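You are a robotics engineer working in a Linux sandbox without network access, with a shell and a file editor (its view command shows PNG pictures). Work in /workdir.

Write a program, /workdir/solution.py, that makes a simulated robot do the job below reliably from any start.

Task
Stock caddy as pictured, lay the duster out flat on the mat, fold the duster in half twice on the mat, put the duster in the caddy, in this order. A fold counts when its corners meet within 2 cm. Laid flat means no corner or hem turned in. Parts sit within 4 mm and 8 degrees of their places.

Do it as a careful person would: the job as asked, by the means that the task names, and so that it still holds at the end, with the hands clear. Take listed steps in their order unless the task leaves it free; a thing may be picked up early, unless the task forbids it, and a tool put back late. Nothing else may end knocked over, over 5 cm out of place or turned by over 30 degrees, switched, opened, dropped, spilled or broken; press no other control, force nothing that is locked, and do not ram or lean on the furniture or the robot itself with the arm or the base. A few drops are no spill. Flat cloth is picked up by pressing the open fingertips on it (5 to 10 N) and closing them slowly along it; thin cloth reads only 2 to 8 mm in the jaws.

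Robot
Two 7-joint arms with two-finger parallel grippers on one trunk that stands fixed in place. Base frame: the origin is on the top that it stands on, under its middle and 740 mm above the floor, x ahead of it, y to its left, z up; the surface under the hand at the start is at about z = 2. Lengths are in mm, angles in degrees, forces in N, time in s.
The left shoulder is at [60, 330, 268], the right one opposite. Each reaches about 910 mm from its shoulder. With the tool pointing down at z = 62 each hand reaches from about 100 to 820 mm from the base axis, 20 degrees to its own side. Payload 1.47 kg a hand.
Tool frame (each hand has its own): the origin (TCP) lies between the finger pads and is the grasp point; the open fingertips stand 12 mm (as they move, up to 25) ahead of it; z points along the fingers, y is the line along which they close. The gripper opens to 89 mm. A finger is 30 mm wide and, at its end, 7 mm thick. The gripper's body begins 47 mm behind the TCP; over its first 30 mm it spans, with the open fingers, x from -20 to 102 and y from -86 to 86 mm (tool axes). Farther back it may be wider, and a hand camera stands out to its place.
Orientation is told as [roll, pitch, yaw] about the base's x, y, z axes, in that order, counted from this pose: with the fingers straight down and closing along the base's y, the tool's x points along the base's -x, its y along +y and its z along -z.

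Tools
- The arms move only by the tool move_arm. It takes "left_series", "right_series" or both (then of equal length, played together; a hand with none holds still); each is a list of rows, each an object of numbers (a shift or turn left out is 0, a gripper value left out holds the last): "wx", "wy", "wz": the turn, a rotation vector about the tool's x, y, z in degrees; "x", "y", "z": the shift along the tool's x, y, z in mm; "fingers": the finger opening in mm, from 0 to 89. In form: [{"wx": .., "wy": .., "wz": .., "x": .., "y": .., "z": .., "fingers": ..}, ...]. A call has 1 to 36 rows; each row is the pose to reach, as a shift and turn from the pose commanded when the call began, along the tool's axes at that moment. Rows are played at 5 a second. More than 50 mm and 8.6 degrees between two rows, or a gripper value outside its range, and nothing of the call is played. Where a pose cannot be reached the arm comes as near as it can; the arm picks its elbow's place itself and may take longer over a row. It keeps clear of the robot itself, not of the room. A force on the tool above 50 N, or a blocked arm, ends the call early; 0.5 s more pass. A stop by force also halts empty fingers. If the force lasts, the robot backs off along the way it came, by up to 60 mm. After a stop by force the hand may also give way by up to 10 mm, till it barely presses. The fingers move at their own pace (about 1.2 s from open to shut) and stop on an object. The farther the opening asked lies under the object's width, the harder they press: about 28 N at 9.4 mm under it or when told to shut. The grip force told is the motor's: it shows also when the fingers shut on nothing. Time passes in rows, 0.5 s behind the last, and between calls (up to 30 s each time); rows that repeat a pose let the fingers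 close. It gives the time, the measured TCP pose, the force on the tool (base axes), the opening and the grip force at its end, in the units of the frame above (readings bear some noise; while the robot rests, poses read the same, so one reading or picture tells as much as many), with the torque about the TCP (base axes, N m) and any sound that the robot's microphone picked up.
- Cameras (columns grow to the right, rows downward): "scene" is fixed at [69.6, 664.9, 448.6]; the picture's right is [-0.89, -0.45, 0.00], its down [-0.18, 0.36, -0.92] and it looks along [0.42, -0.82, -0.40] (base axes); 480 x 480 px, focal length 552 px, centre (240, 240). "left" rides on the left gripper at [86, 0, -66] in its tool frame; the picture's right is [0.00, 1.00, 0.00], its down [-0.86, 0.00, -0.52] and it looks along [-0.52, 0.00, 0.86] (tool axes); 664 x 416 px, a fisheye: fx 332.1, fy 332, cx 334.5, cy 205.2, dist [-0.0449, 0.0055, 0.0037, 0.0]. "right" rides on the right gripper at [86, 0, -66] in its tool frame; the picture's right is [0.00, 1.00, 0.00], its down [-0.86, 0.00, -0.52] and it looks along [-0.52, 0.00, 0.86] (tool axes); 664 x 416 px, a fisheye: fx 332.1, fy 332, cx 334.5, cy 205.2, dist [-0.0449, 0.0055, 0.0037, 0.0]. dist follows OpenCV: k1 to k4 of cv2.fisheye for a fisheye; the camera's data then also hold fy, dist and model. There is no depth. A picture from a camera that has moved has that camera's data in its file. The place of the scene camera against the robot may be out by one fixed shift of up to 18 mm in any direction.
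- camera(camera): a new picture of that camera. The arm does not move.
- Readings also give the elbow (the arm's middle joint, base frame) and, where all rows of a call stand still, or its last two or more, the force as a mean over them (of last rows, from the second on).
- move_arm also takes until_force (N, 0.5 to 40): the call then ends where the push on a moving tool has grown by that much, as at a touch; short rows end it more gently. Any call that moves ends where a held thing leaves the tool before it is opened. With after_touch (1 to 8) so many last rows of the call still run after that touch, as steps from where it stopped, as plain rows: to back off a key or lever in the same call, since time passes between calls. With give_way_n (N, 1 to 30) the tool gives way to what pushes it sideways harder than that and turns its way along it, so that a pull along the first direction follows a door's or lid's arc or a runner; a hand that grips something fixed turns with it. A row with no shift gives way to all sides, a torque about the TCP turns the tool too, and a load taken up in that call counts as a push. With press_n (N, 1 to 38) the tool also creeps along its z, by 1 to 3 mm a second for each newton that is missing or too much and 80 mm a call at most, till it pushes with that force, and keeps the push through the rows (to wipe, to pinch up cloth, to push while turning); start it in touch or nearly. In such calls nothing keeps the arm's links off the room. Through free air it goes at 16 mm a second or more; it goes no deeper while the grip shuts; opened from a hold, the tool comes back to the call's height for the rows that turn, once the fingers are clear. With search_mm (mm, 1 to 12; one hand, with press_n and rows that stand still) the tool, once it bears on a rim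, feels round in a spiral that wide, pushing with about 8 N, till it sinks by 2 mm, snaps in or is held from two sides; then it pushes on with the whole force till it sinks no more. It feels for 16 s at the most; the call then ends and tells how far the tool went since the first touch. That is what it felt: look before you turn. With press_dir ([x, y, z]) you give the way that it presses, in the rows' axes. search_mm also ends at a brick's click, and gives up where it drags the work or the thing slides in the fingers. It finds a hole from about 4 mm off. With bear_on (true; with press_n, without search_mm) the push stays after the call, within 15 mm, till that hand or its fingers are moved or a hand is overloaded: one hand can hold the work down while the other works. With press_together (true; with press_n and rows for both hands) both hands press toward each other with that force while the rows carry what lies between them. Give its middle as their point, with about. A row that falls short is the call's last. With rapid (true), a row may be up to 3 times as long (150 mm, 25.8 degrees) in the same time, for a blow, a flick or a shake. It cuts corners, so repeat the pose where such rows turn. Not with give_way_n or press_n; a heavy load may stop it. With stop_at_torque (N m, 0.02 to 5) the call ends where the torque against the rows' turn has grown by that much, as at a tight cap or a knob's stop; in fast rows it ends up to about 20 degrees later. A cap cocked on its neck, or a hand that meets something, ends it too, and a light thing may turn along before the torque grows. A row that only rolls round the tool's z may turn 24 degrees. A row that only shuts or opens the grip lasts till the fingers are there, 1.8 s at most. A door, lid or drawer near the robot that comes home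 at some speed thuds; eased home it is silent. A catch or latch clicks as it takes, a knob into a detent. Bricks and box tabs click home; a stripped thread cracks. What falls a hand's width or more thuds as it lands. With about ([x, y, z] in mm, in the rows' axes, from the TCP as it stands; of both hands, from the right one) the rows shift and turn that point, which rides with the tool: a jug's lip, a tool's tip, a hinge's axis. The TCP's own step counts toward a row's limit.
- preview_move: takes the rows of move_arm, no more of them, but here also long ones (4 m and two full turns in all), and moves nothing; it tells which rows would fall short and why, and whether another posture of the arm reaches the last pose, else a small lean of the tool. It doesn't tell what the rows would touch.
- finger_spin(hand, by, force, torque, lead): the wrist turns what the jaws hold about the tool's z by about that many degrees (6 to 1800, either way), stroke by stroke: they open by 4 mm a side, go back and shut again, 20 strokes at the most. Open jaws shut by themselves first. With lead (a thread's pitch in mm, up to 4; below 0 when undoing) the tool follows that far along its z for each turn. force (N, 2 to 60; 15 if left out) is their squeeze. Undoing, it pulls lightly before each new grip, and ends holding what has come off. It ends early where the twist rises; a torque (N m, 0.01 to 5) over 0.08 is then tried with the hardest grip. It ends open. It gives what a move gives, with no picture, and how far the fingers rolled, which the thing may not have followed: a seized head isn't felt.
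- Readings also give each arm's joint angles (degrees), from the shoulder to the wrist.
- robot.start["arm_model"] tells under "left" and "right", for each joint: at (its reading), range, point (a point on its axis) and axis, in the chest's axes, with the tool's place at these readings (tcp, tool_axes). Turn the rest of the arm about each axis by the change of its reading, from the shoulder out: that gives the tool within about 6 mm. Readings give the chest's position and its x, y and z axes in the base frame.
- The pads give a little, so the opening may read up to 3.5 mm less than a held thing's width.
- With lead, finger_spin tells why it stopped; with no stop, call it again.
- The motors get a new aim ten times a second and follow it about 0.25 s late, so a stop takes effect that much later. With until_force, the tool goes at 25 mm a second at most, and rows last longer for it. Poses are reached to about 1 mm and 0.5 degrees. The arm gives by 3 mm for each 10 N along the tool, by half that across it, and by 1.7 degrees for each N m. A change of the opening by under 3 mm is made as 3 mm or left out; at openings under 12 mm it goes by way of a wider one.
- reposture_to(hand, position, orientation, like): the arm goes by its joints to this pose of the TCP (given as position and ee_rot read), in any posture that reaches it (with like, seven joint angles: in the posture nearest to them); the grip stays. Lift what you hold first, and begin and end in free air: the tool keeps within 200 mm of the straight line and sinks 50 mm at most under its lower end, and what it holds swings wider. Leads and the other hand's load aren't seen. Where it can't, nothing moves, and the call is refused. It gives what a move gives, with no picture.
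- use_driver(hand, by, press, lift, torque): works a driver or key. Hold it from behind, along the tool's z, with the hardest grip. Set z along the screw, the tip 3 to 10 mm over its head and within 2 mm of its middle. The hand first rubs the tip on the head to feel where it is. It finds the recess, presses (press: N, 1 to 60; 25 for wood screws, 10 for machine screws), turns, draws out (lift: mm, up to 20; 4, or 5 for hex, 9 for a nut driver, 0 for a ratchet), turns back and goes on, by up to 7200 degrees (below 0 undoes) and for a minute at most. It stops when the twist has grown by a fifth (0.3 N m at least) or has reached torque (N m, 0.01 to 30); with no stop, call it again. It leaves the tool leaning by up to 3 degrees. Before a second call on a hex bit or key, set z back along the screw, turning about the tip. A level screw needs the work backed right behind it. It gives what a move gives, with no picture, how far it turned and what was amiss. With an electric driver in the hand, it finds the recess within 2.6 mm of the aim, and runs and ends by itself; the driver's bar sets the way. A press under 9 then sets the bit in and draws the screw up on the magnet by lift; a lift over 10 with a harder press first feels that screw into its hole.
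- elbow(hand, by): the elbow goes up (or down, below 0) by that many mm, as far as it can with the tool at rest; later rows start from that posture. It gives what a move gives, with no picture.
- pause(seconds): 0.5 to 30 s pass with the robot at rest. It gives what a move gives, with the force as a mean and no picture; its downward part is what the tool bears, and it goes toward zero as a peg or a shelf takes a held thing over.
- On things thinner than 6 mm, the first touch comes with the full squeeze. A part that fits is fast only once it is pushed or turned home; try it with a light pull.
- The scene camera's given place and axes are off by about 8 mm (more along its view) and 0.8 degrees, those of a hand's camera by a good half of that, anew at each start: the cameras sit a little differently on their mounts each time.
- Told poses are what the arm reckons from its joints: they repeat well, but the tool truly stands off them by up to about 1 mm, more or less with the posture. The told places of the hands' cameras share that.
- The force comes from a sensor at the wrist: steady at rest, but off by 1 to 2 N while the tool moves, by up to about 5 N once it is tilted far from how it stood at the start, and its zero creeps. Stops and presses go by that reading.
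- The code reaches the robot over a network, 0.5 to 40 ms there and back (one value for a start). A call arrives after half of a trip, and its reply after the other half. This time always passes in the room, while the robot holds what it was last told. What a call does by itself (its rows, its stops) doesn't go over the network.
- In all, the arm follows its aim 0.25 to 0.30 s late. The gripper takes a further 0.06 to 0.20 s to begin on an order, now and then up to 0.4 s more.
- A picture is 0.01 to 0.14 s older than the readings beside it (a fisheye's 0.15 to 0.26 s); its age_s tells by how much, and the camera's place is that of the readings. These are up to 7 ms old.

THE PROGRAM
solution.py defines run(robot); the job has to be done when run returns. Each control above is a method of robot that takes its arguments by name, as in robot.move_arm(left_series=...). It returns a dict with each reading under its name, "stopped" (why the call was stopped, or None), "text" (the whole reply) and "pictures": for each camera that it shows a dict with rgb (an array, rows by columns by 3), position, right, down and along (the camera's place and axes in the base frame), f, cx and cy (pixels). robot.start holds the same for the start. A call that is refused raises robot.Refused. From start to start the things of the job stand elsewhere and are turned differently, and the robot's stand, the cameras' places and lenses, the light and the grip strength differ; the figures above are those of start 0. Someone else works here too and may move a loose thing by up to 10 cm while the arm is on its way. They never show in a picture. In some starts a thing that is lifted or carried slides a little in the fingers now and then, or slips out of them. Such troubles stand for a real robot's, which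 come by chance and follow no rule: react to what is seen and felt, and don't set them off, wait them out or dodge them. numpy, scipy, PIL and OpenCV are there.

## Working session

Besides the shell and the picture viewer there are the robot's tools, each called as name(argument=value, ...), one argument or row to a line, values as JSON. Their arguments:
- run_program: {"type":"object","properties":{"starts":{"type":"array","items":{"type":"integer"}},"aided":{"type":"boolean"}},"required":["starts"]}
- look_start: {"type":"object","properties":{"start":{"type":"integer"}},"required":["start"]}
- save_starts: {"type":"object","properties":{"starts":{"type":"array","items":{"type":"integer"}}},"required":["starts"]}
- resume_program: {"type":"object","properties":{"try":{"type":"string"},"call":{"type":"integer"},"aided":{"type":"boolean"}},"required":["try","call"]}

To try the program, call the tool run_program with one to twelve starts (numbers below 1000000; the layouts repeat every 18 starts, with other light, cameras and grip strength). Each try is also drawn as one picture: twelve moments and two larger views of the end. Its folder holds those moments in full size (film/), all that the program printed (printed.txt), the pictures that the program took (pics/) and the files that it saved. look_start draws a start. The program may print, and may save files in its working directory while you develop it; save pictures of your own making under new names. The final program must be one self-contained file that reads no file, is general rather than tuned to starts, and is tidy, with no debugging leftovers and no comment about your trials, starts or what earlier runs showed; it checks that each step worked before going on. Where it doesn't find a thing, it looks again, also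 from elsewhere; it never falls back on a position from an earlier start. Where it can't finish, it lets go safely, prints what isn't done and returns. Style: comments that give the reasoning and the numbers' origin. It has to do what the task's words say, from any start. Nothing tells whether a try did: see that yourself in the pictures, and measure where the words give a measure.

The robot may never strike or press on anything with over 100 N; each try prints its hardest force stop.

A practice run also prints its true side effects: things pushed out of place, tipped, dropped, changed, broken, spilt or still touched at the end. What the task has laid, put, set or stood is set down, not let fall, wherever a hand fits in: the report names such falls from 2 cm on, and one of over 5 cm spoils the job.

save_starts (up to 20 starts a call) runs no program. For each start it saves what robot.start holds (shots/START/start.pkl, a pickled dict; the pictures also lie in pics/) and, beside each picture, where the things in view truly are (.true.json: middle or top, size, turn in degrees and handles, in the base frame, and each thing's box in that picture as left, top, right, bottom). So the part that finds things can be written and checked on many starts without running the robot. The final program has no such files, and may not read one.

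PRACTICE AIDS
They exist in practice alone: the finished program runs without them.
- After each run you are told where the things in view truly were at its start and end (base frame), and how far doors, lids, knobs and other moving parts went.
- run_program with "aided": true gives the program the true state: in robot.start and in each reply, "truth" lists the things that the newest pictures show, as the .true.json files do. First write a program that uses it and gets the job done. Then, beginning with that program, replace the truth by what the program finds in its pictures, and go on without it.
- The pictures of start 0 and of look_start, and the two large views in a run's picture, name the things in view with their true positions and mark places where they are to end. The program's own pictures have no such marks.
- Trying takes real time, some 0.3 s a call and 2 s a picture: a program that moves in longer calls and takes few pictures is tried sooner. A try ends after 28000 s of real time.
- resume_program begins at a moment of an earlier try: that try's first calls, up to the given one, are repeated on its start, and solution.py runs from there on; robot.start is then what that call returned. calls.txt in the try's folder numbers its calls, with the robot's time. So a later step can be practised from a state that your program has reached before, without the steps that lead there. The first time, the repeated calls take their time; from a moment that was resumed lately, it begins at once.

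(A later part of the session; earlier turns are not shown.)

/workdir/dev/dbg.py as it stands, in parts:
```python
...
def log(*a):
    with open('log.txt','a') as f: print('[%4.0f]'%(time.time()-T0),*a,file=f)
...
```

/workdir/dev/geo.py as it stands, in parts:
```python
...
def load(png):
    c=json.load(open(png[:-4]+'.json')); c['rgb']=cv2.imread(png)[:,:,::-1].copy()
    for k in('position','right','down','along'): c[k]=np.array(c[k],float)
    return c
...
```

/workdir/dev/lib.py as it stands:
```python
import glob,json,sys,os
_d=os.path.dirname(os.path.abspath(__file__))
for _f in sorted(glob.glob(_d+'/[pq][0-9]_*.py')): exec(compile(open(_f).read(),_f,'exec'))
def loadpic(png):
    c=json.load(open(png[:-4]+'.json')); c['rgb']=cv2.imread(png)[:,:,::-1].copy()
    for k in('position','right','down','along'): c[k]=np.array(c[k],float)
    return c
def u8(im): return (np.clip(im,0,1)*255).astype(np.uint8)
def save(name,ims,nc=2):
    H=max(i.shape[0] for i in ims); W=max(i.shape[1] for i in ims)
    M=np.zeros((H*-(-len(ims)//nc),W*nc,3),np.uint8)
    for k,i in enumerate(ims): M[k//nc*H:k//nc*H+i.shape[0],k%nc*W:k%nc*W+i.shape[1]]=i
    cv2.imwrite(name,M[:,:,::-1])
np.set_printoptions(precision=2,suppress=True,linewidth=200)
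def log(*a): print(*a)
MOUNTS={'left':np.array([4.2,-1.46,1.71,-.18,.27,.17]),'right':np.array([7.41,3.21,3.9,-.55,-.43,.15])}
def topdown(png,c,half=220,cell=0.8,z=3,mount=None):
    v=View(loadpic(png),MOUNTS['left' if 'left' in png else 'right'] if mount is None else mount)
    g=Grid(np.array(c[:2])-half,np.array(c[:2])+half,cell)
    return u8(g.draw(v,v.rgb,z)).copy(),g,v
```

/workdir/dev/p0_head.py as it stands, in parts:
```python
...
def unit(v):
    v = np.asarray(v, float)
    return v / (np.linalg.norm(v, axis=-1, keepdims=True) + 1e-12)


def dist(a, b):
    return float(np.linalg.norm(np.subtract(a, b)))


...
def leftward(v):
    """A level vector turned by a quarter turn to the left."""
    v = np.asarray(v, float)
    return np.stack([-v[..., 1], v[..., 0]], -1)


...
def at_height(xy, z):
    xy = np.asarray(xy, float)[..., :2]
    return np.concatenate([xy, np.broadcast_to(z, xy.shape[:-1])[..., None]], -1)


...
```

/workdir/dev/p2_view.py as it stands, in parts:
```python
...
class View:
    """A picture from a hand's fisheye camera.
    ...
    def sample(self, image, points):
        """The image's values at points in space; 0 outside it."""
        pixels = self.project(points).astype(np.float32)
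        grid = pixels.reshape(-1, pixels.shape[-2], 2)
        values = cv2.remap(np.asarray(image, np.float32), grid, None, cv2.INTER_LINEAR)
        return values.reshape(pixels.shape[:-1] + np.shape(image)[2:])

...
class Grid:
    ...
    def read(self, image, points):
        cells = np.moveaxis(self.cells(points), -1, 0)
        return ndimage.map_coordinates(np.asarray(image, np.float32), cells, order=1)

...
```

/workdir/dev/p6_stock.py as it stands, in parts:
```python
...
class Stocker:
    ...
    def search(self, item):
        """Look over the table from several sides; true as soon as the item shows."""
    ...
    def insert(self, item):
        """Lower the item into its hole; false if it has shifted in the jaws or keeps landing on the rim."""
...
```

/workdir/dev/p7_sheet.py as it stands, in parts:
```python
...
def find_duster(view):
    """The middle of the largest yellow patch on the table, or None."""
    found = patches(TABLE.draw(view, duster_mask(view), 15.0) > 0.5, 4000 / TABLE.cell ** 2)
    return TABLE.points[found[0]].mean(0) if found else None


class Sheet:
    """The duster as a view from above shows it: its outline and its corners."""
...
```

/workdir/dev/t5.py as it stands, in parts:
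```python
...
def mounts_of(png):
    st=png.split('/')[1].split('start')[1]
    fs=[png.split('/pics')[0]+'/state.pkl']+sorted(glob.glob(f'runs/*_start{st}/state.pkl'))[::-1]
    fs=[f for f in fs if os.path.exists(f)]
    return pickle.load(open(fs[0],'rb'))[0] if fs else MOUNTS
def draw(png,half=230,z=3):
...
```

View /workdir/v/a.png

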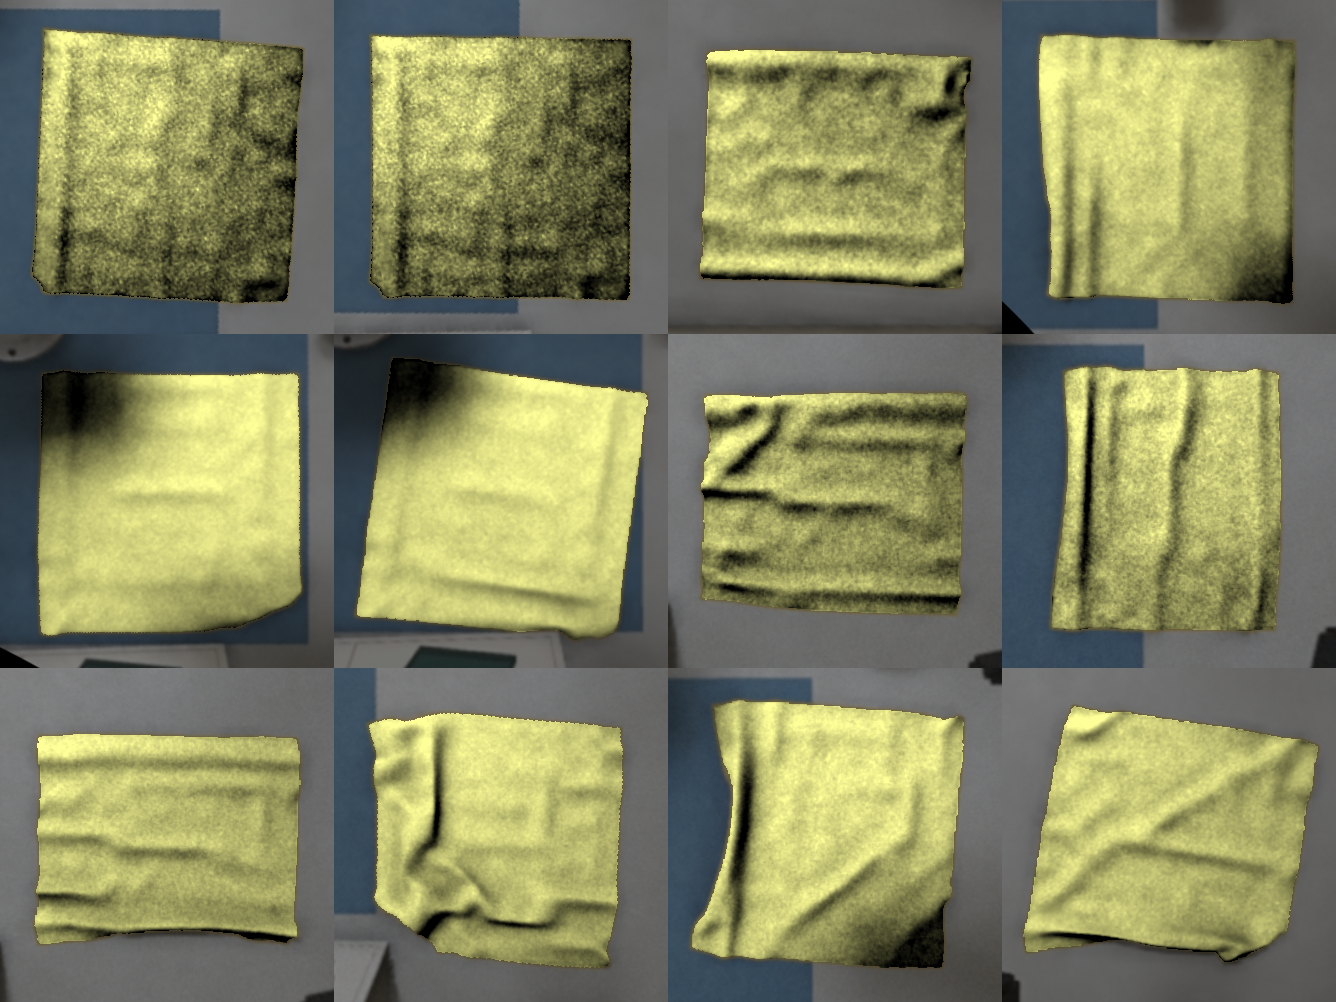

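```bash
cd /workdir && for s in 13 9 12 8 2; do echo == $s; grep -A1 "LOOK" runs/059_start$s/log.txt | grep -v '^--' | paste - - | awk '$3>0.79 || $4>0.79' | sed -E 's/^\[ *[0-9]+\] LOOK //; s/ AC [0-9]+ BD [0-9]+//; s/open [0-9.]+ [0-9.]+\s+\[ *[0-9]+\] +(False|True)//; s/\. / /g; s/\.\]/]/g; s/ +/ /g' | cut -c1-175 | head -22; done
```

```text
== 13
0.22 t 720 [[310,153,20],[288,84,19],[145,25,1],[180,157,1]] AB 131 DC 156 AD 72 BC 137 top 61 0.23 [145 124 128 83] [79 0 30 32] 44.4 .SS [218 74 -4] [150 154] [1.3, 1.8, 3.0
0.27 t 762 [[606,99,11],[533,78,1],[333,63,1],[368,139,2]] AB 242 DC 201 AD 77 BC 84 top 49 0.29 [ 2 235 142 256] [43 44 51 13] 63.1 ..SS [466 89 14] [265 138] [0.6, 0.7, 4.1,
0.62 t 905 [[530,128,1],[460,-52,1],[307,30,1],[266,141,1]] AB 264 DC 174 AD 193 BC 118 top 23 0.63 [205 257 173 206] [46 5 14 31] 29.1 SSSS [389 38 -5] [258 206] [1.1, 1.4, 1
0.82 t 968 [[548,-27,1],[346,-3,1],[355,251,1],[564,246,1]] AB 273 DC 254 AD 203 BC 209 top 15 0.82 [266 229 271 210] [16 9 4 13] 10.6 SSSS [442 113 -1] [233 277] [0.8, 1.4, 2
0.77 t 1028 [[476,69,1],[464,-121,2],[203,-110,3],[201,73,1]] AB 275 DC 261 AD 190 BC 183 top 21 0.78 [207 267 202 270] [ 5 12 12 13] 7.2 SSSS [335 -33 -1] [279 215] [1.0, 1.1
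0.83 t 1069 [[476,70,1],[473,-142,2],[201,-129,2],[201,74,1]] AB 275 DC 272 AD 212 BC 203 top 15 0.84 [232 268 222 268] [ 3 11 11 15] 13.7 SSSS [335 -45 -1] [277 238] [0.4, 1.
0.76 t 1140 [[557,-18,1],[360,-15,1],[362,255,1],[555,248,1]] AB 266 DC 270 AD 197 BC 193 top 26 0.78 [270 207 269 216] [ 6 12 7 6] 16.3 S.SS [443 119 -1] [220 276] [0.7, 1.0,
0.66 t 1198 [[475,23,1],[474,-125,15],[207,-110,5],[202,14,1]] AB 273 DC 268 AD 149 BC 124 top 25 0.68 [185 271 167 276] [ 8 5 14 18] 14.0 SSSS [336 -49 0] [282 190] [0.7, 1.2
0.63 t 1257 [[504,-19,2],[389,-17,1],[384,251,2],[510,255,1]] AB 274 DC 268 AD 115 BC 126 top 27 0.63 [282 172 271 162] [ 7 2 11 10] 8.0 SSSS [446 120 -0] [175 284] [1.2, 1.4,
0.65 t 1321 [[477,16,3],[476,-124,11],[210,-116,6],[205,15,6]] AB 272 DC 266 AD 140 BC 131 top 21 0.67 [183 271 175 266] [ 7 6 13 11] 7.6 SSSS [338 -49 -2] [280 186] [1.4, 1.5
== 9
0.25 t 221 [[162,186,1],[172,107,19],[18,69,2],[10,177,1]] AB 152 DC 160 AD 82 BC 108 top 57 0.25 [ 81 161 131 148] [66 10 7 27] 53.2 .S. [100 116 8] [168 143] [1.9, 3.4, 4.0]
0.47 t 268 [[521,144,1],[581,75,1],[329,46,1],[248,101,1]] AB 276 DC 254 AD 91 BC 98 top 42 0.48 [ 97 267 166 256] [ 11 104 5 46] 56.0 ..SS [421 83 23] [301 165] [0.9, 1.0, 2.
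0.71 t 328 [[483,209,1],[503,17,1],[265,87,1],[214,182,1]] AB 270 DC 248 AD 193 BC 108 top 26 0.72 [215 262 171 258] [12 13 6 64] 40.8 SSS [364 85 6] [272 227] [0.4, 1.0, 1.8,
0.83 t 391 [[545,117,1],[345,130,1],[356,403,1],[558,384,1]] AB 267 DC 273 AD 200 BC 203 top 14 0.86 [262 224 274 220] [ 9 18 5 8] 12.3 SS.S [438 260 -2] [233 277] [0.5, 0.8, 
0.88 t 429 [[597,117,1],[381,129,1],[389,403,1],[606,395,1]] AB 278 DC 274 AD 216 BC 217 top 12 0.9 [272 239 274 235] [6 6 4 8] 6.6 SSSS [479 261 -2] [244 277] [0.7, 1.0, 1.2,
0.83 t 489 [[394,69,1],[384,-146,3],[111,-140,2],[117,71,1]] AB 277 DC 273 AD 215 BC 211 top 24 0.83 [228 271 223 274] [7 4 9 8] 8.6 SSSS [253 -46 -1] [278 233] [1.1, 1.3, 1.7
0.87 t 531 [[394,65,1],[383,-166,2],[110,-159,2],[116,68,1]] AB 278 DC 273 AD 231 BC 227 top 18 0.88 [242 271 241 271] [9 4 8 3] 11.7 SSSS [253 -56 -1] [279 245] [0.3, 1.3, 1.
0.95 t 570 [[394,123,1],[382,-134,4],[110,-142,2],[115,126,1]] AB 279 DC 272 AD 257 BC 268 top 20 0.95 [253 272 263 270] [20 4 8 7] 15.0 SSSS [252 -11 -1] [280 268] [0.9, 1.1,
0.94 t 597 [[404,39,1],[374,-173,15],[120,-225,2],[128,43,1]] AB 276 DC 260 AD 215 BC 268 top 22 0.95 [220 270 263 273] [55 4 8 7] 35.3 SSSS [262 -96 -2] [275 273] [0.6, 1.1, 
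0.94 t 621 [[409,-19,2],[377,-232,17],[127,-286,2],[133,-17,2]] AB 276 DC 256 AD 216 BC 269 top 23 0.96 [215 271 265 275] [60 3 7 7] 40.2 SSSS [ 268 -155 -1] [274 275] [0.5, 0
0.94 t 644 [[411,-38,2],[379,-250,18],[130,-305,2],[135,-36,2]] AB 276 DC 256 AD 215 BC 269 top 23 0.93 [214 270 264 276] [60 4 8 8] 40.4 SSSS [ 270 -174 -1] [274 275] [0.6, 1
0.95 t 675 [[414,-37,2],[385,-256,14],[132,-305,2],[137,-37,2]] AB 277 DC 258 AD 221 BC 268 top 17 0.94 [224 271 264 273] [52 4 8 6] 35.2 SSSS [ 274 -173 -1] [276 273] [0.4, 0
0.87 t 763 [[564,322,1],[536,95,7],[309,58,3],[314,327,1]] AB 250 DC 230 AD 229 BC 269 top 22 0.88 [224 243 262 248] [47 12 13 7] 25.3 .SSS [438 193 -1] [249 277] [0.7, 0.9, 2
0.95 t 806 [[624,277,1],[581,45,7],[331,27,4],[352,294,1]] AB 273 DC 251 AD 236 BC 268 top 13 0.96 [229 265 263 272] [43 5 10 9] 25.2 .SSS [478 150 -4] [275 272] [0.5, 0.7, 0.
0.87 t 868 [[99,97,1],[339,87,6],[392,-138,3],[122,-147,2]] AB 245 DC 231 AD 240 BC 270 top 16 0.88 [253 229 238 265] [ 3 46 7 21] 25.4 S.SS [245 -19 4] [276 253] [0.7, 1.3, 2
0.96 t 912 [[104,101,1],[343,79,7],[383,-170,2],[110,-170,2]] AB 271 DC 252 AD 240 BC 273 top 13 0.95 [273 230 263 267] [ 5 44 8 11] 25.7 S.SS [245 -32 1] [275 275] [0.4, 0.9,
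0.97 t 939 [[134,-31,2],[367,-48,12],[410,-304,2],[134,-302,2]] AB 271 DC 260 AD 234 BC 276 top 23 0.96 [267 237 265 271] [ 6 40 9 12] 23.7 S.SS [ 270 -168 1] [276 277] [0.7, 
0.96 t 969 [[162,-12,1],[406,-52,10],[414,-311,2],[141,-284,2]] AB 273 DC 259 AD 247 BC 274 top 14 0.96 [274 245 267 269] [ 2 26 7 9] 19.9 SSSS [ 287 -160 -4] [274 275] [0.9, 
0.97 t 995 [[151,-15,1],[397,-52,11],[406,-311,2],[132,-288,2]] AB 274 DC 259 AD 249 BC 275 top 15 0.97 [271 247 269 270] [ 3 27 7 7] 17.5 SSSS [ 277 -161 -4] [276 273] [0.7, 
0.97 t 1019 [[149,-24,2],[393,-61,13],[403,-321,2],[126,-296,2]] AB 273 DC 260 AD 247 BC 278 top 20 0.98 [273 247 267 272] [ 3 24 10 9] 15.5 SSSS [ 273 -171 -4] [276 276] [0.8
0.97 t 1045 [[169,-14,1],[413,-63,5],[405,-325,2],[131,-285,2]] AB 274 DC 262 AD 249 BC 277 top 12 0.97 [269 252 267 271] [ 3 23 8 7] 13.1 S.SS [ 285 -168 -8] [275 275] [0.8, 
0.70 t 1094 [[202,-21,2],[428,-71,11],[398,-246,13],[182,-291,2]] AB 271 DC 178 AD 232 BC 221 top 30 0.7 [187 239 264 225] [94 12 4 20] 75.7 SSSS [ 306 -171 -8] [249 267] [0.8
== 12
0.23 t 248 [[323,52,10],[284,-11,20],[124,-20,1],[199,70,8]] AB 125 DC 161 AD 75 BC 117 top 51 0.23 [ 77 139 116 148] [84 14 47 33] 56.0 ... [224 7 -2] [190 132] [3.5, 3.6, 3.
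0.32 t 285 [[536,91,2],[456,2,1],[295,106,1],[307,75,1]] AB 230 DC 192 AD 120 BC 33 top 43 0.33 [ 87 224 88 202] [45 31 50 31] 28.2 ..S [429 80 -24] [256 121] [1.0, 1.7, 2.2, 
0.40 t 373 [[458,22,2],[271,-36,1],[276,175,1],[265,141,1]] AB 227 DC 211 AD 196 BC 36 top 38 0.42 [191 77 253 132] [45 38 97 57] 71.6 SS. [329 38 37] [179 272] [0.6, 1.6, 2.5
0.42 t 457 [[542,-28,1],[383,134,1],[507,315,4],[447,195,1]] AB 242 DC 219 AD 227 BC 134 top 33 0.43 [329 42 256 107] [ 8 17 68 140] 81.0 ... [467 133 7] [163 341] [1.6, 4.0, 
0.65 t 521 [[520,-81,3],[273,-38,5],[279,174,12],[438,140,10]] AB 236 DC 212 AD 251 BC 163 top 30 0.65 [216 206 243 229] [11 78 4 30] 38.8 SS. [396 43 -0] [242 263] [0.6, 2.1,
0.83 t 588 [[566,-11,1],[303,-24,2],[291,239,1],[518,205,11]] AB 221 DC 263 AD 263 BC 230 top 29 0.84 [263 189 257 255] [10 71 9 18] 37.0 S.SS [424 108 4] [258 275] [1.0, 1.5,
0.86 t 622 [[615,-14,1],[350,35,3],[393,297,1],[616,214,11]] AB 228 DC 266 AD 269 BC 238 top 25 0.86 [254 214 259 261] [ 7 68 6 17] 36.0 ..SS [500 138 -9] [267 273] [0.9, 1.0,
0.85 t 697 [[490,98,1],[471,-153,2],[214,-105,3],[236,84,12]] AB 255 DC 261 AD 252 BC 190 top 19 0.86 [244 252 216 263] [15 5 40 15] 20.0 .S.S [348 -24 -3] [275 249] [0.5, 1.4
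0.75 t 769 [[482,40,1],[502,-172,3],[243,-152,13],[230,19,12]] AB 253 DC 260 AD 213 BC 171 top 26 0.76 [219 255 183 268] [ 7 20 42 23] 22.0 S..S [360 -60 -0] [287 221] [1.5, 1
0.88 t 803 [[446,24,1],[522,-239,3],[259,-271,13],[214,-69,18]] AB 251 DC 265 AD 274 BC 207 top 20 0.88 [267 259 214 267] [ 7 5 33 35] 30.9 SS. [ 354 -147 17] [274 268] [0.5, 
0.89 t 831 [[439,22,1],[510,-241,4],[248,-270,12],[184,-59,14]] AB 268 DC 264 AD 272 BC 221 top 21 0.91 [264 266 230 266] [ 8 5 8 36] 29.5 SSSS [ 345 -148 16] [274 266] [0.6, 
0.88 t 860 [[440,15,1],[507,-245,3],[249,-268,13],[186,-65,14]] AB 267 DC 259 AD 269 BC 213 top 20 0.88 [260 264 226 262] [ 8 5 11 32] 28.6 SSS [ 345 -151 15] [270 263] [0.5, 
0.90 t 886 [[422,25,1],[498,-236,4],[235,-265,12],[167,-59,14]] AB 269 DC 265 AD 272 BC 217 top 19 0.91 [265 266 228 268] [ 7 5 8 38] 32.3 SSSS [ 330 -146 17] [275 266] [0.7, 
0.90 t 911 [[445,-67,2],[515,-328,3],[258,-351,12],[193,-148,15]] AB 265 DC 258 AD 270 BC 213 top 18 0.91 [262 264 226 264] [ 7 4 11 34] 27.6 SSSS [ 351 -234 15] [271 264] [0.
0.90 t 934 [[448,-76,2],[517,-336,3],[259,-359,13],[195,-155,15]] AB 265 DC 259 AD 269 BC 214 top 18 0.91 [262 263 226 264] [ 7 4 11 34] 28.1 SSSS [ 352 -242 15] [272 264] [0.
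0.93 t 968 [[430,-69,2],[504,-330,4],[242,-358,11],[172,-151,14]] AB 271 DC 264 AD 271 BC 219 top 17 0.93 [266 271 230 270] [ 7 5 6 39] 31.9 SSSS [ 337 -238 16] [278 268] [0.4
0.97 t 998 [[456,-29,1],[493,-301,4],[227,-316,2],[189,-74,16]] AB 271 DC 266 AD 275 BC 245 top 16 0.98 [267 269 254 267] [ 7 5 8 17] 10.9 SSSS [ 339 -186 7] [275 273] [0.5, 0
0.96 t 1027 [[490,-27,1],[525,-298,3],[253,-314,3],[222,-70,15]] AB 272 DC 272 AD 273 BC 246 top 18 0.98 [267 268 253 272] [ 5 4 10 13] 9.6 SSSS [ 369 -183 8] [278 268] [0.3, 
0.88 t 1086 [[482,-192,2],[214,-205,7],[204,40,1],[472,43,13]] AB 235 DC 245 AD 268 BC 268 top 26 0.89 [234 264 238 262] [17 12 10 10] 8.4 .SSS [344 -80 2] [276 248] [0.6, 0.8
0.94 t 1126 [[494,-226,2],[218,-225,4],[222,35,1],[490,26,13]] AB 252 DC 260 AD 276 BC 268 top 15 0.96 [253 264 253 264] [13 10 8 12] 6.6 SSSS [ 355 -100 -1] [274 264] [0.8, 1
0.96 t 1152 [[492,-370,2],[216,-362,4],[227,-97,2],[487,-108,16]] AB 262 DC 265 AD 276 BC 261 top 16 0.97 [263 257 260 266] [13 11 11 13] 10.2 SSSS [ 356 -239 -2] [271 276] [0
0.99 t 1189 [[485,-365,2],[210,-352,5],[222,-78,2],[495,-99,16]] AB 267 DC 274 AD 275 BC 274 top 16 0.99 [265 270 268 268] [9 7 4 8] 4.7 SSSS [ 352 -225 -3] [274 276] [0.7, 0.
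== 8
0.22 t 195 [[236,132,19],[211,48,18],[78,25,1],[62,120,6]] AB 175 DC 136 AD 88 BC 96 top 69 0.23 [ 60 169 93 156] [80 22 15 49] 55.4 ... [143 55 5] [182 137] [2.5, 2.7, 3.1]
0.27 t 248 [[599,50,3],[336,120,1],[320,39,2],[466,111,3]] AB 146 DC 83 AD 272 BC 163 top 53 0.28 [ 25 255 90 268] [57 42 12 25] 51.8 ..SS [459 51 -5] [272 113] [1.8, 2.0, 3.3
0.44 t 320 [[502,-31,10],[523,234,1],[272,203,9],[522,126,10]] AB 158 DC 253 AD 266 BC 262 top 43 0.46 [221 190 317 61] [ 90 127 2 8] 84.2 ... [459 150 43] [197 317] [1.7, 3.7
0.73 t 394 [[533,204,10],[273,204,3],[277,-62,4],[422,29,1]] AB 207 DC 266 AD 260 BC 171 top 22 0.74 [185 254 258 236] [107 16 14 1] 60.2 .SS [406 80 1] [257 272] [0.5, 2.2, 4
0.83 t 451 [[528,179,2],[274,192,3],[270,-79,3],[439,-15,1]] AB 213 DC 271 AD 254 BC 181 top 30 0.85 [250 248 262 189] [74 11 14 16] 40.6 .SS [392 54 -2] [261 268] [1.1, 1.4, 
0.83 t 515 [[148,90,2],[157,-156,4],[421,-150,3],[416,93,1]] AB 268 DC 264 AD 246 BC 243 top 27 0.85 [234 261 240 267] [ 1 15 12 10] 16.1 SSSS [284 -27 2] [276 244] [0.9, 1.2,
0.89 t 548 [[164,90,2],[152,-175,5],[409,-199,2],[431,68,1]] AB 268 DC 258 AD 265 BC 268 top 26 0.9 [261 260 260 254] [ 9 13 7 15] 31.1 .SSS [289 -53 -5] [273 267] [0.5, 0.7, 
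== 2
0.24 t 244 [[311,153,11],[273,82,23],[110,74,1],[196,190,1]] AB 121 DC 165 AD 81 BC 144 top 58 0.25 [164 119 159 97] [80 3 56 3] 48.9 ..SS [205 104 -18] [168 160] [1.3, 1.4, 3
0.35 t 295 [[611,135,1],[565,66,19],[344,138,2],[408,233,2]] AB 225 DC 233 AD 85 BC 115 top 44 0.37 [ 84 217 172 228] [94 5 20 19] 71.5 ..SS [466 110 -24] [238 174] [0.4, 2.2,
0.73 t 370 [[525,219,1],[541,18,3],[298,57,1],[257,186,1]] AB 270 DC 246 AD 202 BC 135 top 36 0.73 [194 261 185 263] [30 8 14 29] 22.1 .SS [403 95 5] [267 226] [0.3, 0.8, 2.4,
0.79 t 438 [[510,36,4],[316,60,1],[336,332,1],[519,301,1]] AB 265 DC 273 AD 196 BC 186 top 18 0.81 [268 200 273 217] [ 6 34 6 10] 19.7 S.SS [411 187 -5] [229 278] [1.4, 1.5, 1
0.77 t 503 [[426,59,2],[415,-108,3],[144,-152,2],[158,62,1]] AB 268 DC 275 AD 167 BC 214 top 26 0.77 [190 261 225 277] [34 11 24 2] 29.0 SS.S [286 -49 0] [280 231] [1.1, 1.3, 
0.82 t 536 [[454,-22,3],[416,-180,2],[145,-216,2],[186,15,1]] AB 271 DC 273 AD 163 BC 235 top 20 0.81 [210 262 240 272] [36 8 18 3] 31.5 SS.S [ 301 -122 -8] [276 248] [0.8, 1.
0.76 t 624 [[557,308,1],[530,147,1],[293,79,3],[297,302,1]] AB 260 DC 247 AD 163 BC 223 top 19 0.77 [209 251 232 247] [40 13 22 3] 29.9 SS.S [426 191 0] [261 246] [1.4, 1.5, 1
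0.86 t 685 [[522,258,1],[515,-1,14],[274,-4,12],[259,250,1]] AB 263 DC 241 AD 259 BC 255 top 28 0.87 [256 256 248 236] [15 9 9 26] 29.0 SSSS [396 124 2] [262 266] [1.3, 1.3, 1
0.95 t 720 [[499,238,1],[483,-13,11],[212,-16,1],[228,258,2]] AB 272 DC 271 AD 252 BC 274 top 18 0.96 [248 265 267 267] [20 9 5 5] 17.2 SSSS [357 113 -3] [271 272] [0.7, 0.7, 
0.88 t 782 [[154,99,1],[420,86,13],[422,-145,2],[156,-158,3]] AB 257 DC 231 AD 267 BC 266 top 19 0.89 [231 262 250 258] [14 12 10 11] 10.1 .SSS [285 -30 -0] [270 253] [0.7, 1.
0.96 t 817 [[153,100,1],[420,86,13],[420,-175,2],[148,-173,4]] AB 273 DC 261 AD 268 BC 272 top 14 0.97 [259 263 265 268] [ 6 11 9 7] 6.5 SSSS [286 -40 -1] [274 270] [0.7, 0.9,
0.97 t 844 [[169,-50,2],[432,-55,15],[443,-318,2],[169,-319,4]] AB 269 DC 264 AD 263 BC 274 top 17 0.98 [263 259 264 268] [ 7 13 12 12] 8.1 SSSS [ 303 -187 1] [275 274] [1.0, 
0.49 t 897 [[433,-161,7],[421,-165,16],[154,-169,4],[160,-168,2]] AB 273 DC 267 AD 16 BC 6 top 17 0.5 [126 272 130 271] [10 2 6 7] 5.7 SSSS [ 292 -101 1] [276 135] [0.5, 1.1, 
0.25 t 954 [[271,-217,2],[285,-221,2],[269,-219,4],[267,-215,3]] AB 5 DC 16 AD 15 BC 5 top 21 0.26 [132 138 133 134] [ 2 8 3 11] 5.2 SSSS [ 337 -152 0] [141 140] [0.3, 0.5, 0.
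0.23 t 1017 [[166,-469,5],[181,-480,5],[166,-476,7],[175,-459,5]] AB 13 DC 16 AD 19 BC 19 top 43 0.25 [130 131 129 112] [25 11 16 10] 15.0 .S. [ 237 -528 5] [138 143] [0.5, 1.
```

```bash
cd /workdir && cat > /tmp/dg.py <<'E'
import glob,re,numpy as np
# states where the sheet is otherwise flat and one corner is displaced along the diagonal
rows=[]
for f in sorted(glob.glob('runs/0[2-5]*/log.txt')):
    for l in open(f,errors='ignore'):
        m=re.search(r'LOOK ([\d.]+) t (\d+) (\[\[.*\]\]) AB (\d+) DC (\d+) AD (\d+) BC (\d+) AC (\d+) BD (\d+) top (\d+)',l)
        if m and float(m[1])>0.86:
            c=np.array(eval(m[3])); AB,DC,AD,BC,AC,BD,top=map(int,m.groups()[3:])
            if top<=12: rows.append((f[5:-8],m[2],m[1],AB,DC,AD,BC,AC,BD,top,c[:,2].tolist()))
seen=set()
for r in rows:
    if min(r[3:7])<268 and (r[0],r[3]//6,r[4]//6,r[5]//6,r[6]//6) not in seen:
        seen.add((r[0],r[3]//6,r[4]//6,r[5]//6,r[6]//6)); print(*r)
E
python3 /tmp/dg.py | head -40; ls runs/059_start7/pics | wc -l; grep -rn "23" dev/old_p8.txt dev/old_q1.txt | head
```

```text
054_start0 448 0.96 271 270 271 262 387 372 11 [1, 1, 2, 1]
054_start2 459 0.97 276 273 270 262 382 383 12 [1, 2, 11, 2]
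054_start2 550 0.96 275 271 272 264 385 380 9 [1, 3, 6, 2]
054_start4 670 0.95 277 239 231 273 390 325 12 [1, 1, 9, 5]
054_start4 839 0.95 272 248 227 270 384 331 10 [1, 1, 2, 8]
054_start4 867 0.96 272 246 234 269 387 330 11 [1, 1, 5, 6]
054_start6 570 0.94 275 268 263 275 390 375 11 [1, 1, 3, 1]
054_start6 608 0.95 276 262 266 274 390 373 9 [1, 1, 7, 1]
054_start6 782 0.97 267 273 275 277 388 385 10 [2, 2, 6, 2]
054_start9 914 0.96 272 239 233 268 387 323 11 [1, 1, 1, 4]
055_start4 673 0.95 277 239 231 273 390 325 12 [1, 1, 9, 5]
058_start4 673 0.95 277 239 231 273 390 325 12 [1, 1, 9, 5]
059_start1 413 0.96 274 275 271 266 388 380 11 [1, 1, 1, 1]
059_start12 2094 0.96 273 227 243 273 390 323 11 [2, 2, 3, 9]
059_start12 2146 0.96 274 225 245 269 388 322 11 [2, 2, 4, 9]
059_start12 2216 0.97 274 224 247 272 391 322 12 [2, 2, 5, 9]
059_start12 3496 0.94 269 266 266 263 386 366 12 [3, 2, 7, 10]
059_start12 3523 0.96 267 267 271 262 387 368 11 [3, 2, 8, 11]
059_start12 3988 0.92 253 260 274 264 376 368 12 [1, 1, 7, 7]
059_start12 4113 0.95 266 261 274 264 385 368 11 [2, 2, 9, 9]
059_start12 4151 0.96 261 270 273 274 390 373 12 [2, 2, 6, 9]
059_start12 4176 0.97 264 273 276 273 388 380 10 [2, 2, 6, 9]
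059_start3 422 0.94 273 273 264 260 380 377 10 [1, 3, 1, 1]
059_start3 564 0.88 276 279 218 220 354 353 8 [2, 1, 3, 2]
059_start5 492 0.95 274 265 266 272 387 375 10 [1, 2, 2, 1]
059_start5 520 0.95 273 263 265 271 385 373 11 [2, 2, 2, 2]
059_start6 595 0.97 267 275 270 272 388 379 11 [5, 2, 2, 4]
059_start6 1400 0.95 264 272 274 268 376 386 12 [1, 4, 12, 1]
059_start7 630 0.88 223 214 277 275 353 351 11 [2, 1, 2, 3]
059_start7 650 0.97 274 267 273 275 384 386 12 [2, 2, 2, 2]
059_start7 1371 0.98 266 270 277 259 387 370 8 [5, 1, 1, 2]
059_start7 1401 0.98 264 275 275 262 391 368 8 [5, 1, 1, 2]
059_start7 1440 0.99 262 277 277 264 392 371 8 [5, 1, 1, 2]
059_start7 1473 0.98 264 277 278 262 393 371 8 [5, 1, 1, 2]
059_start7 1567 0.98 263 276 276 261 392 368 8 [5, 1, 1, 2]
059_start7 1597 0.98 263 277 273 261 392 367 9 [5, 1, 1, 2]
059_start7 1797 0.98 264 277 273 262 392 369 8 [5, 2, 1, 2]
059_start9 429 0.88 278 274 216 217 354 348 12 [1, 1, 1, 1]
059_start9 1045 0.97 274 262 249 277 390 359 12 [1, 5, 2, 2]
144
dev/old_p8.txt:32:                tilt = 23.0 + np.degrees(bearing(yaw) @ aside[:2] / eye[2])
dev/old_p8.txt:157:        self.carry(*(self.both((x, 0), z, 90, width, yaws) for x, z in ((far, 250), (far - 210, 45), (far - 235, SHUT_Z + 6))))
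```

```bash
cd /workdir && python3 - <<'E'
import glob,cv2,numpy as np
best=[]
for f in glob.glob('runs/0[1-4]*/pics/*left.png')+glob.glob('runs/0[1-4]*/pics/*right.png'):
    im=cv2.imread(f); h=cv2.cvtColor(im,cv2.COLOR_BGR2HSV)
    m=(h[...,0]>17)&(h[...,0]<31)&(h[...,1]>110)
    best.append((m.sum(),f))
best.sort(reverse=True)
print(best[:12])
ims=[]
for s,f in best[:40:7][:6]:
    im=cv2.imread(f).astype(float); y=im[...,1]+im[...,2]; h=cv2.cvtColor(im.astype(np.uint8),cv2.COLOR_BGR2HSV); m=(h[...,0]>17)&(h[...,0]<31)&(h[...,1]>110)
    y=cv2.GaussianBlur(y,(0,0),1.0); lo,hi=np.percentile(y[m],(2,99.5)); o=np.where(m[...,None],np.clip((y-lo)/(hi-lo),0,1)[...,None]*[150,255,255],im*.5)
    ims.append(o.astype(np.uint8)); print(f)
cv2.imwrite('v/a.png',np.vstack([np.hstack(ims[k:k+2]) for k in (0,2,4)]))
E
```

```text
[(np.int64(183387), 'runs/033_start0/pics/255_left.png'), (np.int64(179981), 'runs/033_start0/pics/260_left.png'), (np.int64(169621), 'runs/033_start0/pics/263_left.png'), (np.int64(132982), 'runs/039_start0/pics/290_right.png'), (np.int64(120546), 'runs/015_start0/pics/238_right.png'), (np.int64(116524), 'runs/010_start0/pics/202_right.png'), (np.int64(95165), 'runs/034_start0/pics/270_left.png'), (np.int64(92833), 'runs/027_start0/pics/251_left.png'), (np.int64(89815), 'runs/028_start0/pics/255_left.png'), (np.int64(81231), 'runs/043_start0/pics/335_right.png'), (np.int64(76741), 'runs/041_start0/pics/311_right.png'), (np.int64(72261), 'runs/043_start0/pics/305_right.png')]
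runs/033_start0/pics/255_left.png
runs/027_start0/pics/251_left.png
runs/024_start0/pics/209_left.png
runs/038_start0/pics/293_right.png
runs/049_start10/pics/338_left.png
runs/025_start0/pics/255_left.png
```

View /workdir/v/a.png

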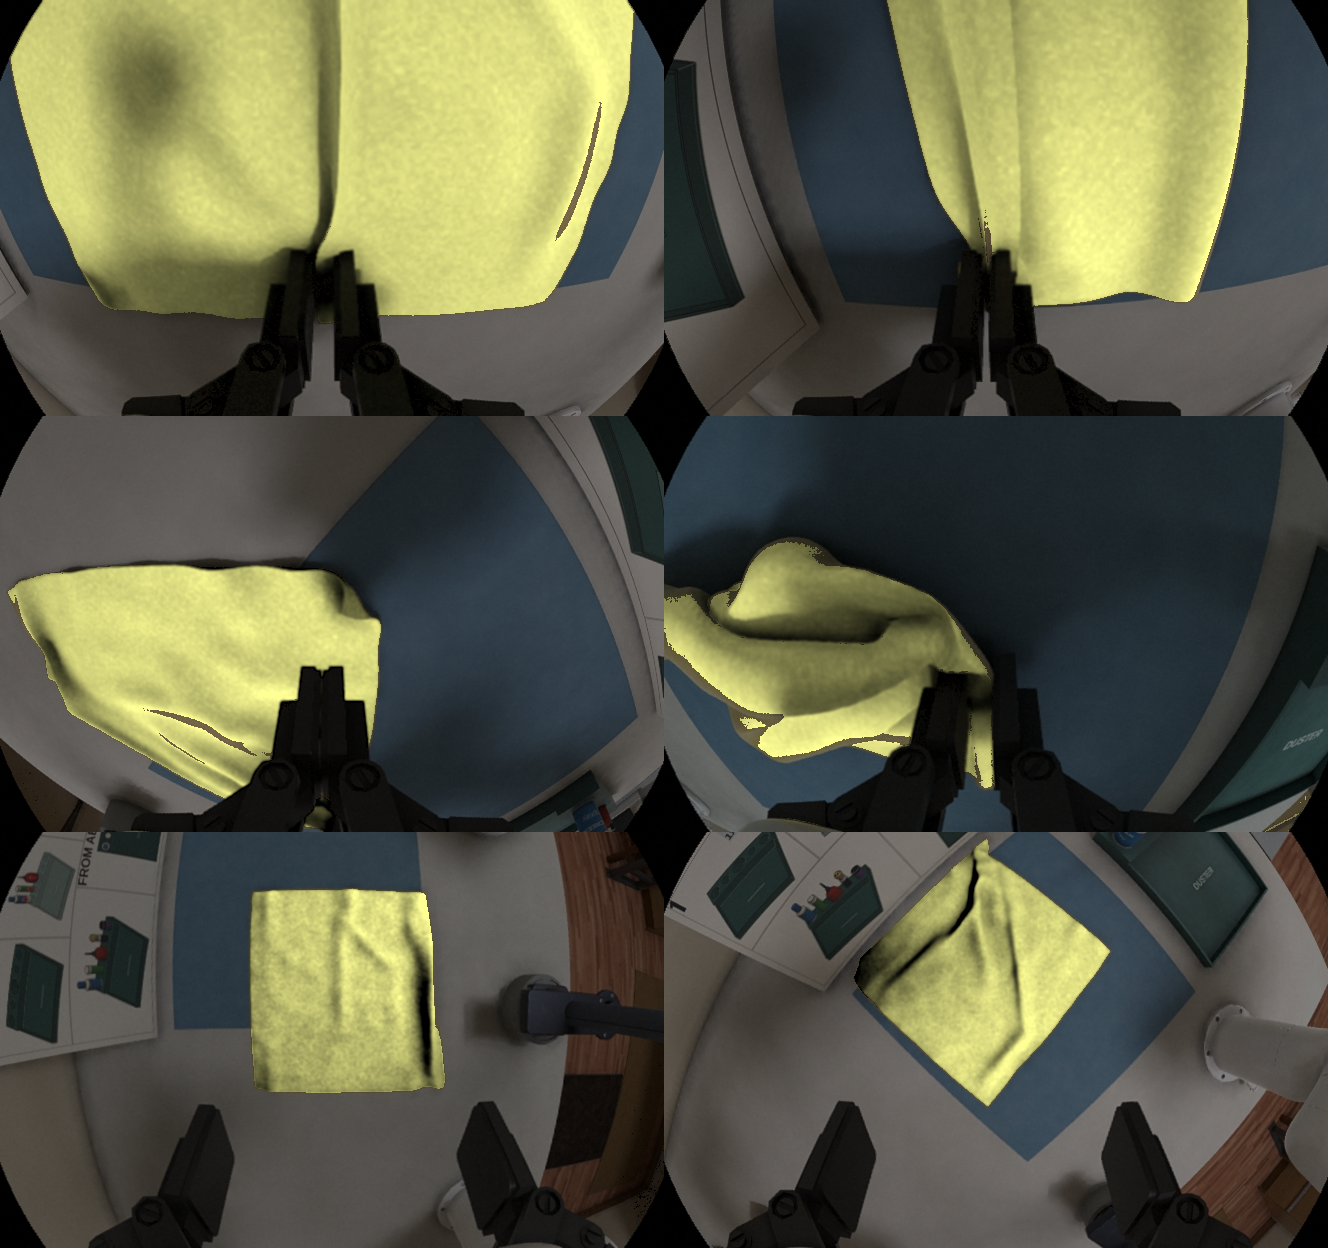

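```bash
cd /workdir && sed -n 1,40p dev/t5.py | cut -c1-200; cat > dev/t14.py <<'E'
import sys; sys.path.insert(0,'dev')
from t5 import *
import glob,re
P=[];N=0
for run in sorted(glob.glob('runs/059_*'))+sorted(glob.glob('runs/054_*')):
    C=[float(l.split()[1]) for l in open(f'{run}/calls.txt') if 'camera' in l]
    pics=sorted(glob.glob(f'{run}/pics/*.png'),key=lambda p:int(p.split('/')[-1].split('_')[0]))[-len(C):]
    ts=[float(m[2]) for m in re.finditer(r'LOOK ([\d.]+) t (\d+)',open(run+'/log.txt',errors='ignore').read()) if float(m[1])>0.8][:22]
    for t in ts:
        png=pics[min(range(len(C)),key=lambda k:abs(C[k]-t))]
        try:
            v=View(loadpic(png),mounts_of(png)['left' if 'left' in png else 'right']); s=Sheet(v,find_duster(v))
        except Exception as e: continue
        g=s.grid; rgb=g.draw(v,v.rgb,3.)
        yel=ndimage.gaussian_filter((rgb[...,0]-rgb[...,2])/(rgb[...,0]+rgb[...,2]+.02),0.8)
        for k in range(4):
            cs=[min(s.corners,key=lambda c:dist(c.point,q)) for q in (s.quad[k],s.quad[(k+1)%4])]
            if not(s.sharp[k] and s.sharp[(k+1)%4]) or dist(cs[0].point,cs[1].point)<266: continue
            a,b=cs[0].point,cs[1].point; u=unit(b-a); n=leftward(u); f=np.linspace(0,1,278)
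            off=np.arange(-14,24,.5)
            pts=a+f[:,None,None]*(b-a)+off[None,:,None]*n
            im=v.sample(((v.rgb[...,0]-v.rgb[...,2])/(v.rgb[...,0]+v.rgb[...,2]+.02)).astype(np.float32),at_height(pts,3.))
            lo,hi=np.median(im[:,:4]),np.median(im[:,-6:]); w=np.clip((im-lo)/(hi-lo),0.25,.75)
            dev=w.sum(1)
            P.append(np.minimum(np.abs(ndimage.gaussian_filter1d(dev,3.0,order=2)),.15))
P=np.array(P); m=P.mean(0); print(len(P)); np.save('/tmp/P.npy',P)
x=np.linspace(0,1,278)[12:-12]; mm=m[12:-12]-ndimage.gaussian_filter1d(m[12:-12],12)
for n in range(7,27): print(n,'%.4f'%(np.mean(mm*np.cos(2*np.pi*n*x))*100),end='; ')
E
timeout 500 python3 dev/t14.py
```

```text
import sys; sys.path.insert(0,'dev')
from lib import *
import pickle
def mounts_of(png):
    st=png.split('/')[1].split('start')[1]
    fs=[png.split('/pics')[0]+'/state.pkl']+sorted(glob.glob(f'runs/*_start{st}/state.pkl'))[::-1]
    fs=[f for f in fs if os.path.exists(f)]
    return pickle.load(open(fs[0],'rb'))[0] if fs else MOUNTS
def draw(png,half=230,z=3):
    v=View(loadpic(png),mounts_of(png)['left' if 'left' in png else 'right'])
    m=find_duster(v); s=Sheet(v,m,z)
    g=Grid(m-half,m+half,1.0)
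    im=u8(g.draw(v,v.rgb,z)).copy()
    rel=None
    P=lambda p:tuple(int(x) for x in g.cells(p)[::-1])
    for c in s.corners:
        cv2.circle(im,P(c.point),4,(255,0,0),1); cv2.putText(im,'%.1f/%d'%(c.flaw,c.blunt),P(c.point+[0,6]),0,.45,(0,0,0),1)
    cv2.putText(im,png[5:].replace('/pics','').replace('_start','s')[:-4]+' %.2f %s (%d,%d)'%(s.share,'FLAT' if s.is_flat() else s.whole,*m),(3,14),0,.45,(0,0,0),1)
    return im,rel,s,P
if __name__=='__main__':
    ims=[draw(f if f.endswith('png') else 'runs/'+f+'.png',200)[0] for f in sys.argv[1:]]
    save('v/a.png',ims,min(4,len(ims)))
291
7 -0.0108; 8 0.0012; 9 -0.0004; 10 0.0084; 11 -0.0023; 12 0.0051; 13 -0.0080; 14 -0.0086; 15 -0.0118; 16 -0.0073; 17 -0.0036; 18 -0.0101; 19 -0.0035; 20 0.0235; 21 0.0126; 22 0.0076; 23 0.0093; 24 0.0089; 25 -0.0038; 26 0.0044; 
```

```bash
cd /workdir && python3 - <<'E'
import numpy as np,cv2
from scipy import ndimage
P=np.load('/tmp/P.npy'); m=P.mean(0); m=(m+m[::-1])/2
print(' '.join('%d:%.1f'%(i,m[i]*100) for i in range(8,140,2)))
# per-hem peak positions
pk=[]
for p in P:
    k=np.flatnonzero((p==ndimage.maximum_filter1d(p,9))&(p>.07)); pk+=list(np.minimum(k,277-k))
print(np.bincount(np.array(pk)//3)[:47])
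x=np.linspace(0,1,278)[10:-10]; mm=(m-ndimage.gaussian_filter1d(m,15))[10:-10]
print([(n,round(float(np.mean(mm*np.cos(2*np.pi*n*x))*1e4),1)) for n in range(7,36)])
E
grep -n -i -E "hinge|cell" dev/c*.py dev/e*.py dev/old* | head
```

```text
8:5.6 10:2.4 12:1.2 14:1.0 16:0.8 18:0.7 20:0.8 22:0.9 24:1.0 26:1.0 28:0.9 30:0.8 32:0.7 34:0.7 36:0.7 38:0.8 40:0.7 42:0.7 44:0.7 46:0.7 48:0.7 50:0.7 52:0.7 54:0.8 56:0.7 58:0.7 60:0.7 62:0.6 64:0.7 66:0.7 68:0.8 70:0.7 72:0.7 74:0.7 76:0.6 78:0.6 80:0.7 82:0.8 84:0.8 86:0.7 88:0.6 90:0.6 92:0.7 94:0.7 96:0.7 98:0.7 100:0.6 102:0.6 104:0.6 106:0.6 108:0.6 110:0.6 112:0.6 114:0.6 116:0.6 118:0.5 120:0.5 122:0.5 124:0.6 126:0.6 128:0.6 130:0.6 132:0.6 134:0.6 136:0.7 138:0.7
[888 357 360  49   2   1   1   3   0   2   2   1   3   2   1   6   6   2
   3   2   4   2   1   2   4   4   1   6   3   4   4   4   4   3   2   3
   2   4  12   3   3   4   4   8   2   1   2]
[(7, 12.5), (8, 12.8), (9, 10.8), (10, 9.4), (11, 6.0), (12, 4.5), (13, 1.2), (14, -0.7), (15, -2.5), (16, -3.3), (17, -3.9), (18, -5.1), (19, -4.8), (20, -2.2), (21, -3.0), (22, -3.1), (23, -2.3), (24, -1.7), (25, -2.1), (26, -0.5), (27, -0.4), (28, -0.1), (29, 1.1), (30, 1.2), (31, 1.3), (32, 1.6), (33, 1.9), (34, 1.9), (35, 1.8)]
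```

```bash
cd /workdir && cat > /tmp/f1.py <<'E'
import glob,re,numpy as np
for f in sorted(glob.glob('runs/05[4-9]*/log.txt')):
    L=[re.sub(r'^\[ *\d+\] ','',l) for l in open(f,errors='ignore').read().split('\n')]
    C=lambda l:np.array(eval(re.search(r'\[\[.*?\]\]',l)[0]),float)
    for i,l in enumerate(L):
        if l.startswith('FOLD ') and ', 90, ' not in l[:60] and '[{' in l:
            try:
                st=eval(l[l.find('[{'):])[0]
                j=i-1
                while not L[j].startswith('LOOK'): j-=1
                c0=C(L[j]); P=[m for m in L[i+1:i+12] if m.startswith('pinched')][0]; H=[m for m in L[i+1:i+16] if m.startswith('hung3')]
                c1=C(P); out=[]
                for h,n in (('l',0),('r',1)):
                    p=np.array(st[h][0][:2],float); k=np.argsort(np.linalg.norm(c0[:,:2]-p,axis=1))[:2]; k=k[np.argsort(c0[k,0])]
                    u=(c0[k[1],:2]-c0[k[0],:2]); d=np.linalg.norm(u); u/=d
                    out.append('%s len %d off %+.0f near %+.0f far %+.0f read %s z %s'%(h,d,(p-c0[k,:2].mean(0))@u,(c1[k[0],:2]-c0[k[0],:2])@u,(c1[k[1],:2]-c0[k[1],:2])@u,eval(re.search(r'\[.*?\]',P)[0])[n],C(H[0])[k,2].astype(int) if H else ''))
                print(f[5:-8].replace('_start',':'),' | '.join(out))
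            except Exception as e: pass
E
python3 /tmp/f1.py
```

```text
058:4 l len 274 off +0 near +17 far -15 read 2.4 z  | r len 270 off -1 near +15 far -16 read 2.4 z 
059:1 l len 277 off -1 near +17 far -15 read 2.3 z [26 29] | r len 277 off -2 near +18 far -17 read 2.3 z [27 31]
059:10 l len 273 off -1 near +16 far -14 read 2.4 z [27 31] | r len 276 off -1 near +16 far -16 read 2.4 z [25 29]
059:12 l len 273 off +1 near +18 far -15 read 2.3 z [35 35] | r len 275 off -3 near +13 far -17 read 2.3 z [27 29]
059:12 l len 268 off -0 near +12 far -13 read 2.3 z [25 37] | r len 273 off -2 near +15 far -16 read 2.9 z [30 31]
059:12 l len 260 off +2 near +19 far -19 read 2.3 z [30 40] | r len 275 off -3 near +23 far -19 read 7.3 z [37 12]
059:12 l len 275 off +0 near +17 far -17 read 2.3 z [27 33] | r len 269 off -3 near +16 far -14 read 2.3 z [30 29]
059:12 l len 273 off +1 near +17 far -15 read 2.3 z [26 33] | r len 275 off -2 near +16 far -18 read 2.3 z [26 30]
059:2 l len 263 off +3 near +18 far -14 read 2.4 z [28 30] | r len 274 off -1 near +18 far -14 read 2.4 z [27 31]
059:3 l len 278 off +1 near +17 far -14 read 2.5 z [25 30] | r len 276 off -2 near +15 far -17 read 2.5 z [24 28]
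059:5 l len 276 off -1 near +18 far -15 read 2.3 z [28 33] | r len 274 off -0 near +16 far -16 read 2.3 z [24 30]
059:5 l len 276 off -2 near +15 far -15 read 3.4 z [28 32] | r len 276 off -2 near +32 far -37 read 4.9 z [39 40]
059:6 l len 267 off +2 near +15 far -11 read 2.3 z [28 33] | r len 275 off -0 near +17 far -13 read 2.3 z [27 29]
059:7 l len 273 off -1 near +15 far -14 read 2.4 z [27 31] | r len 275 off -3 near +15 far -16 read 2.4 z [28 30]
```

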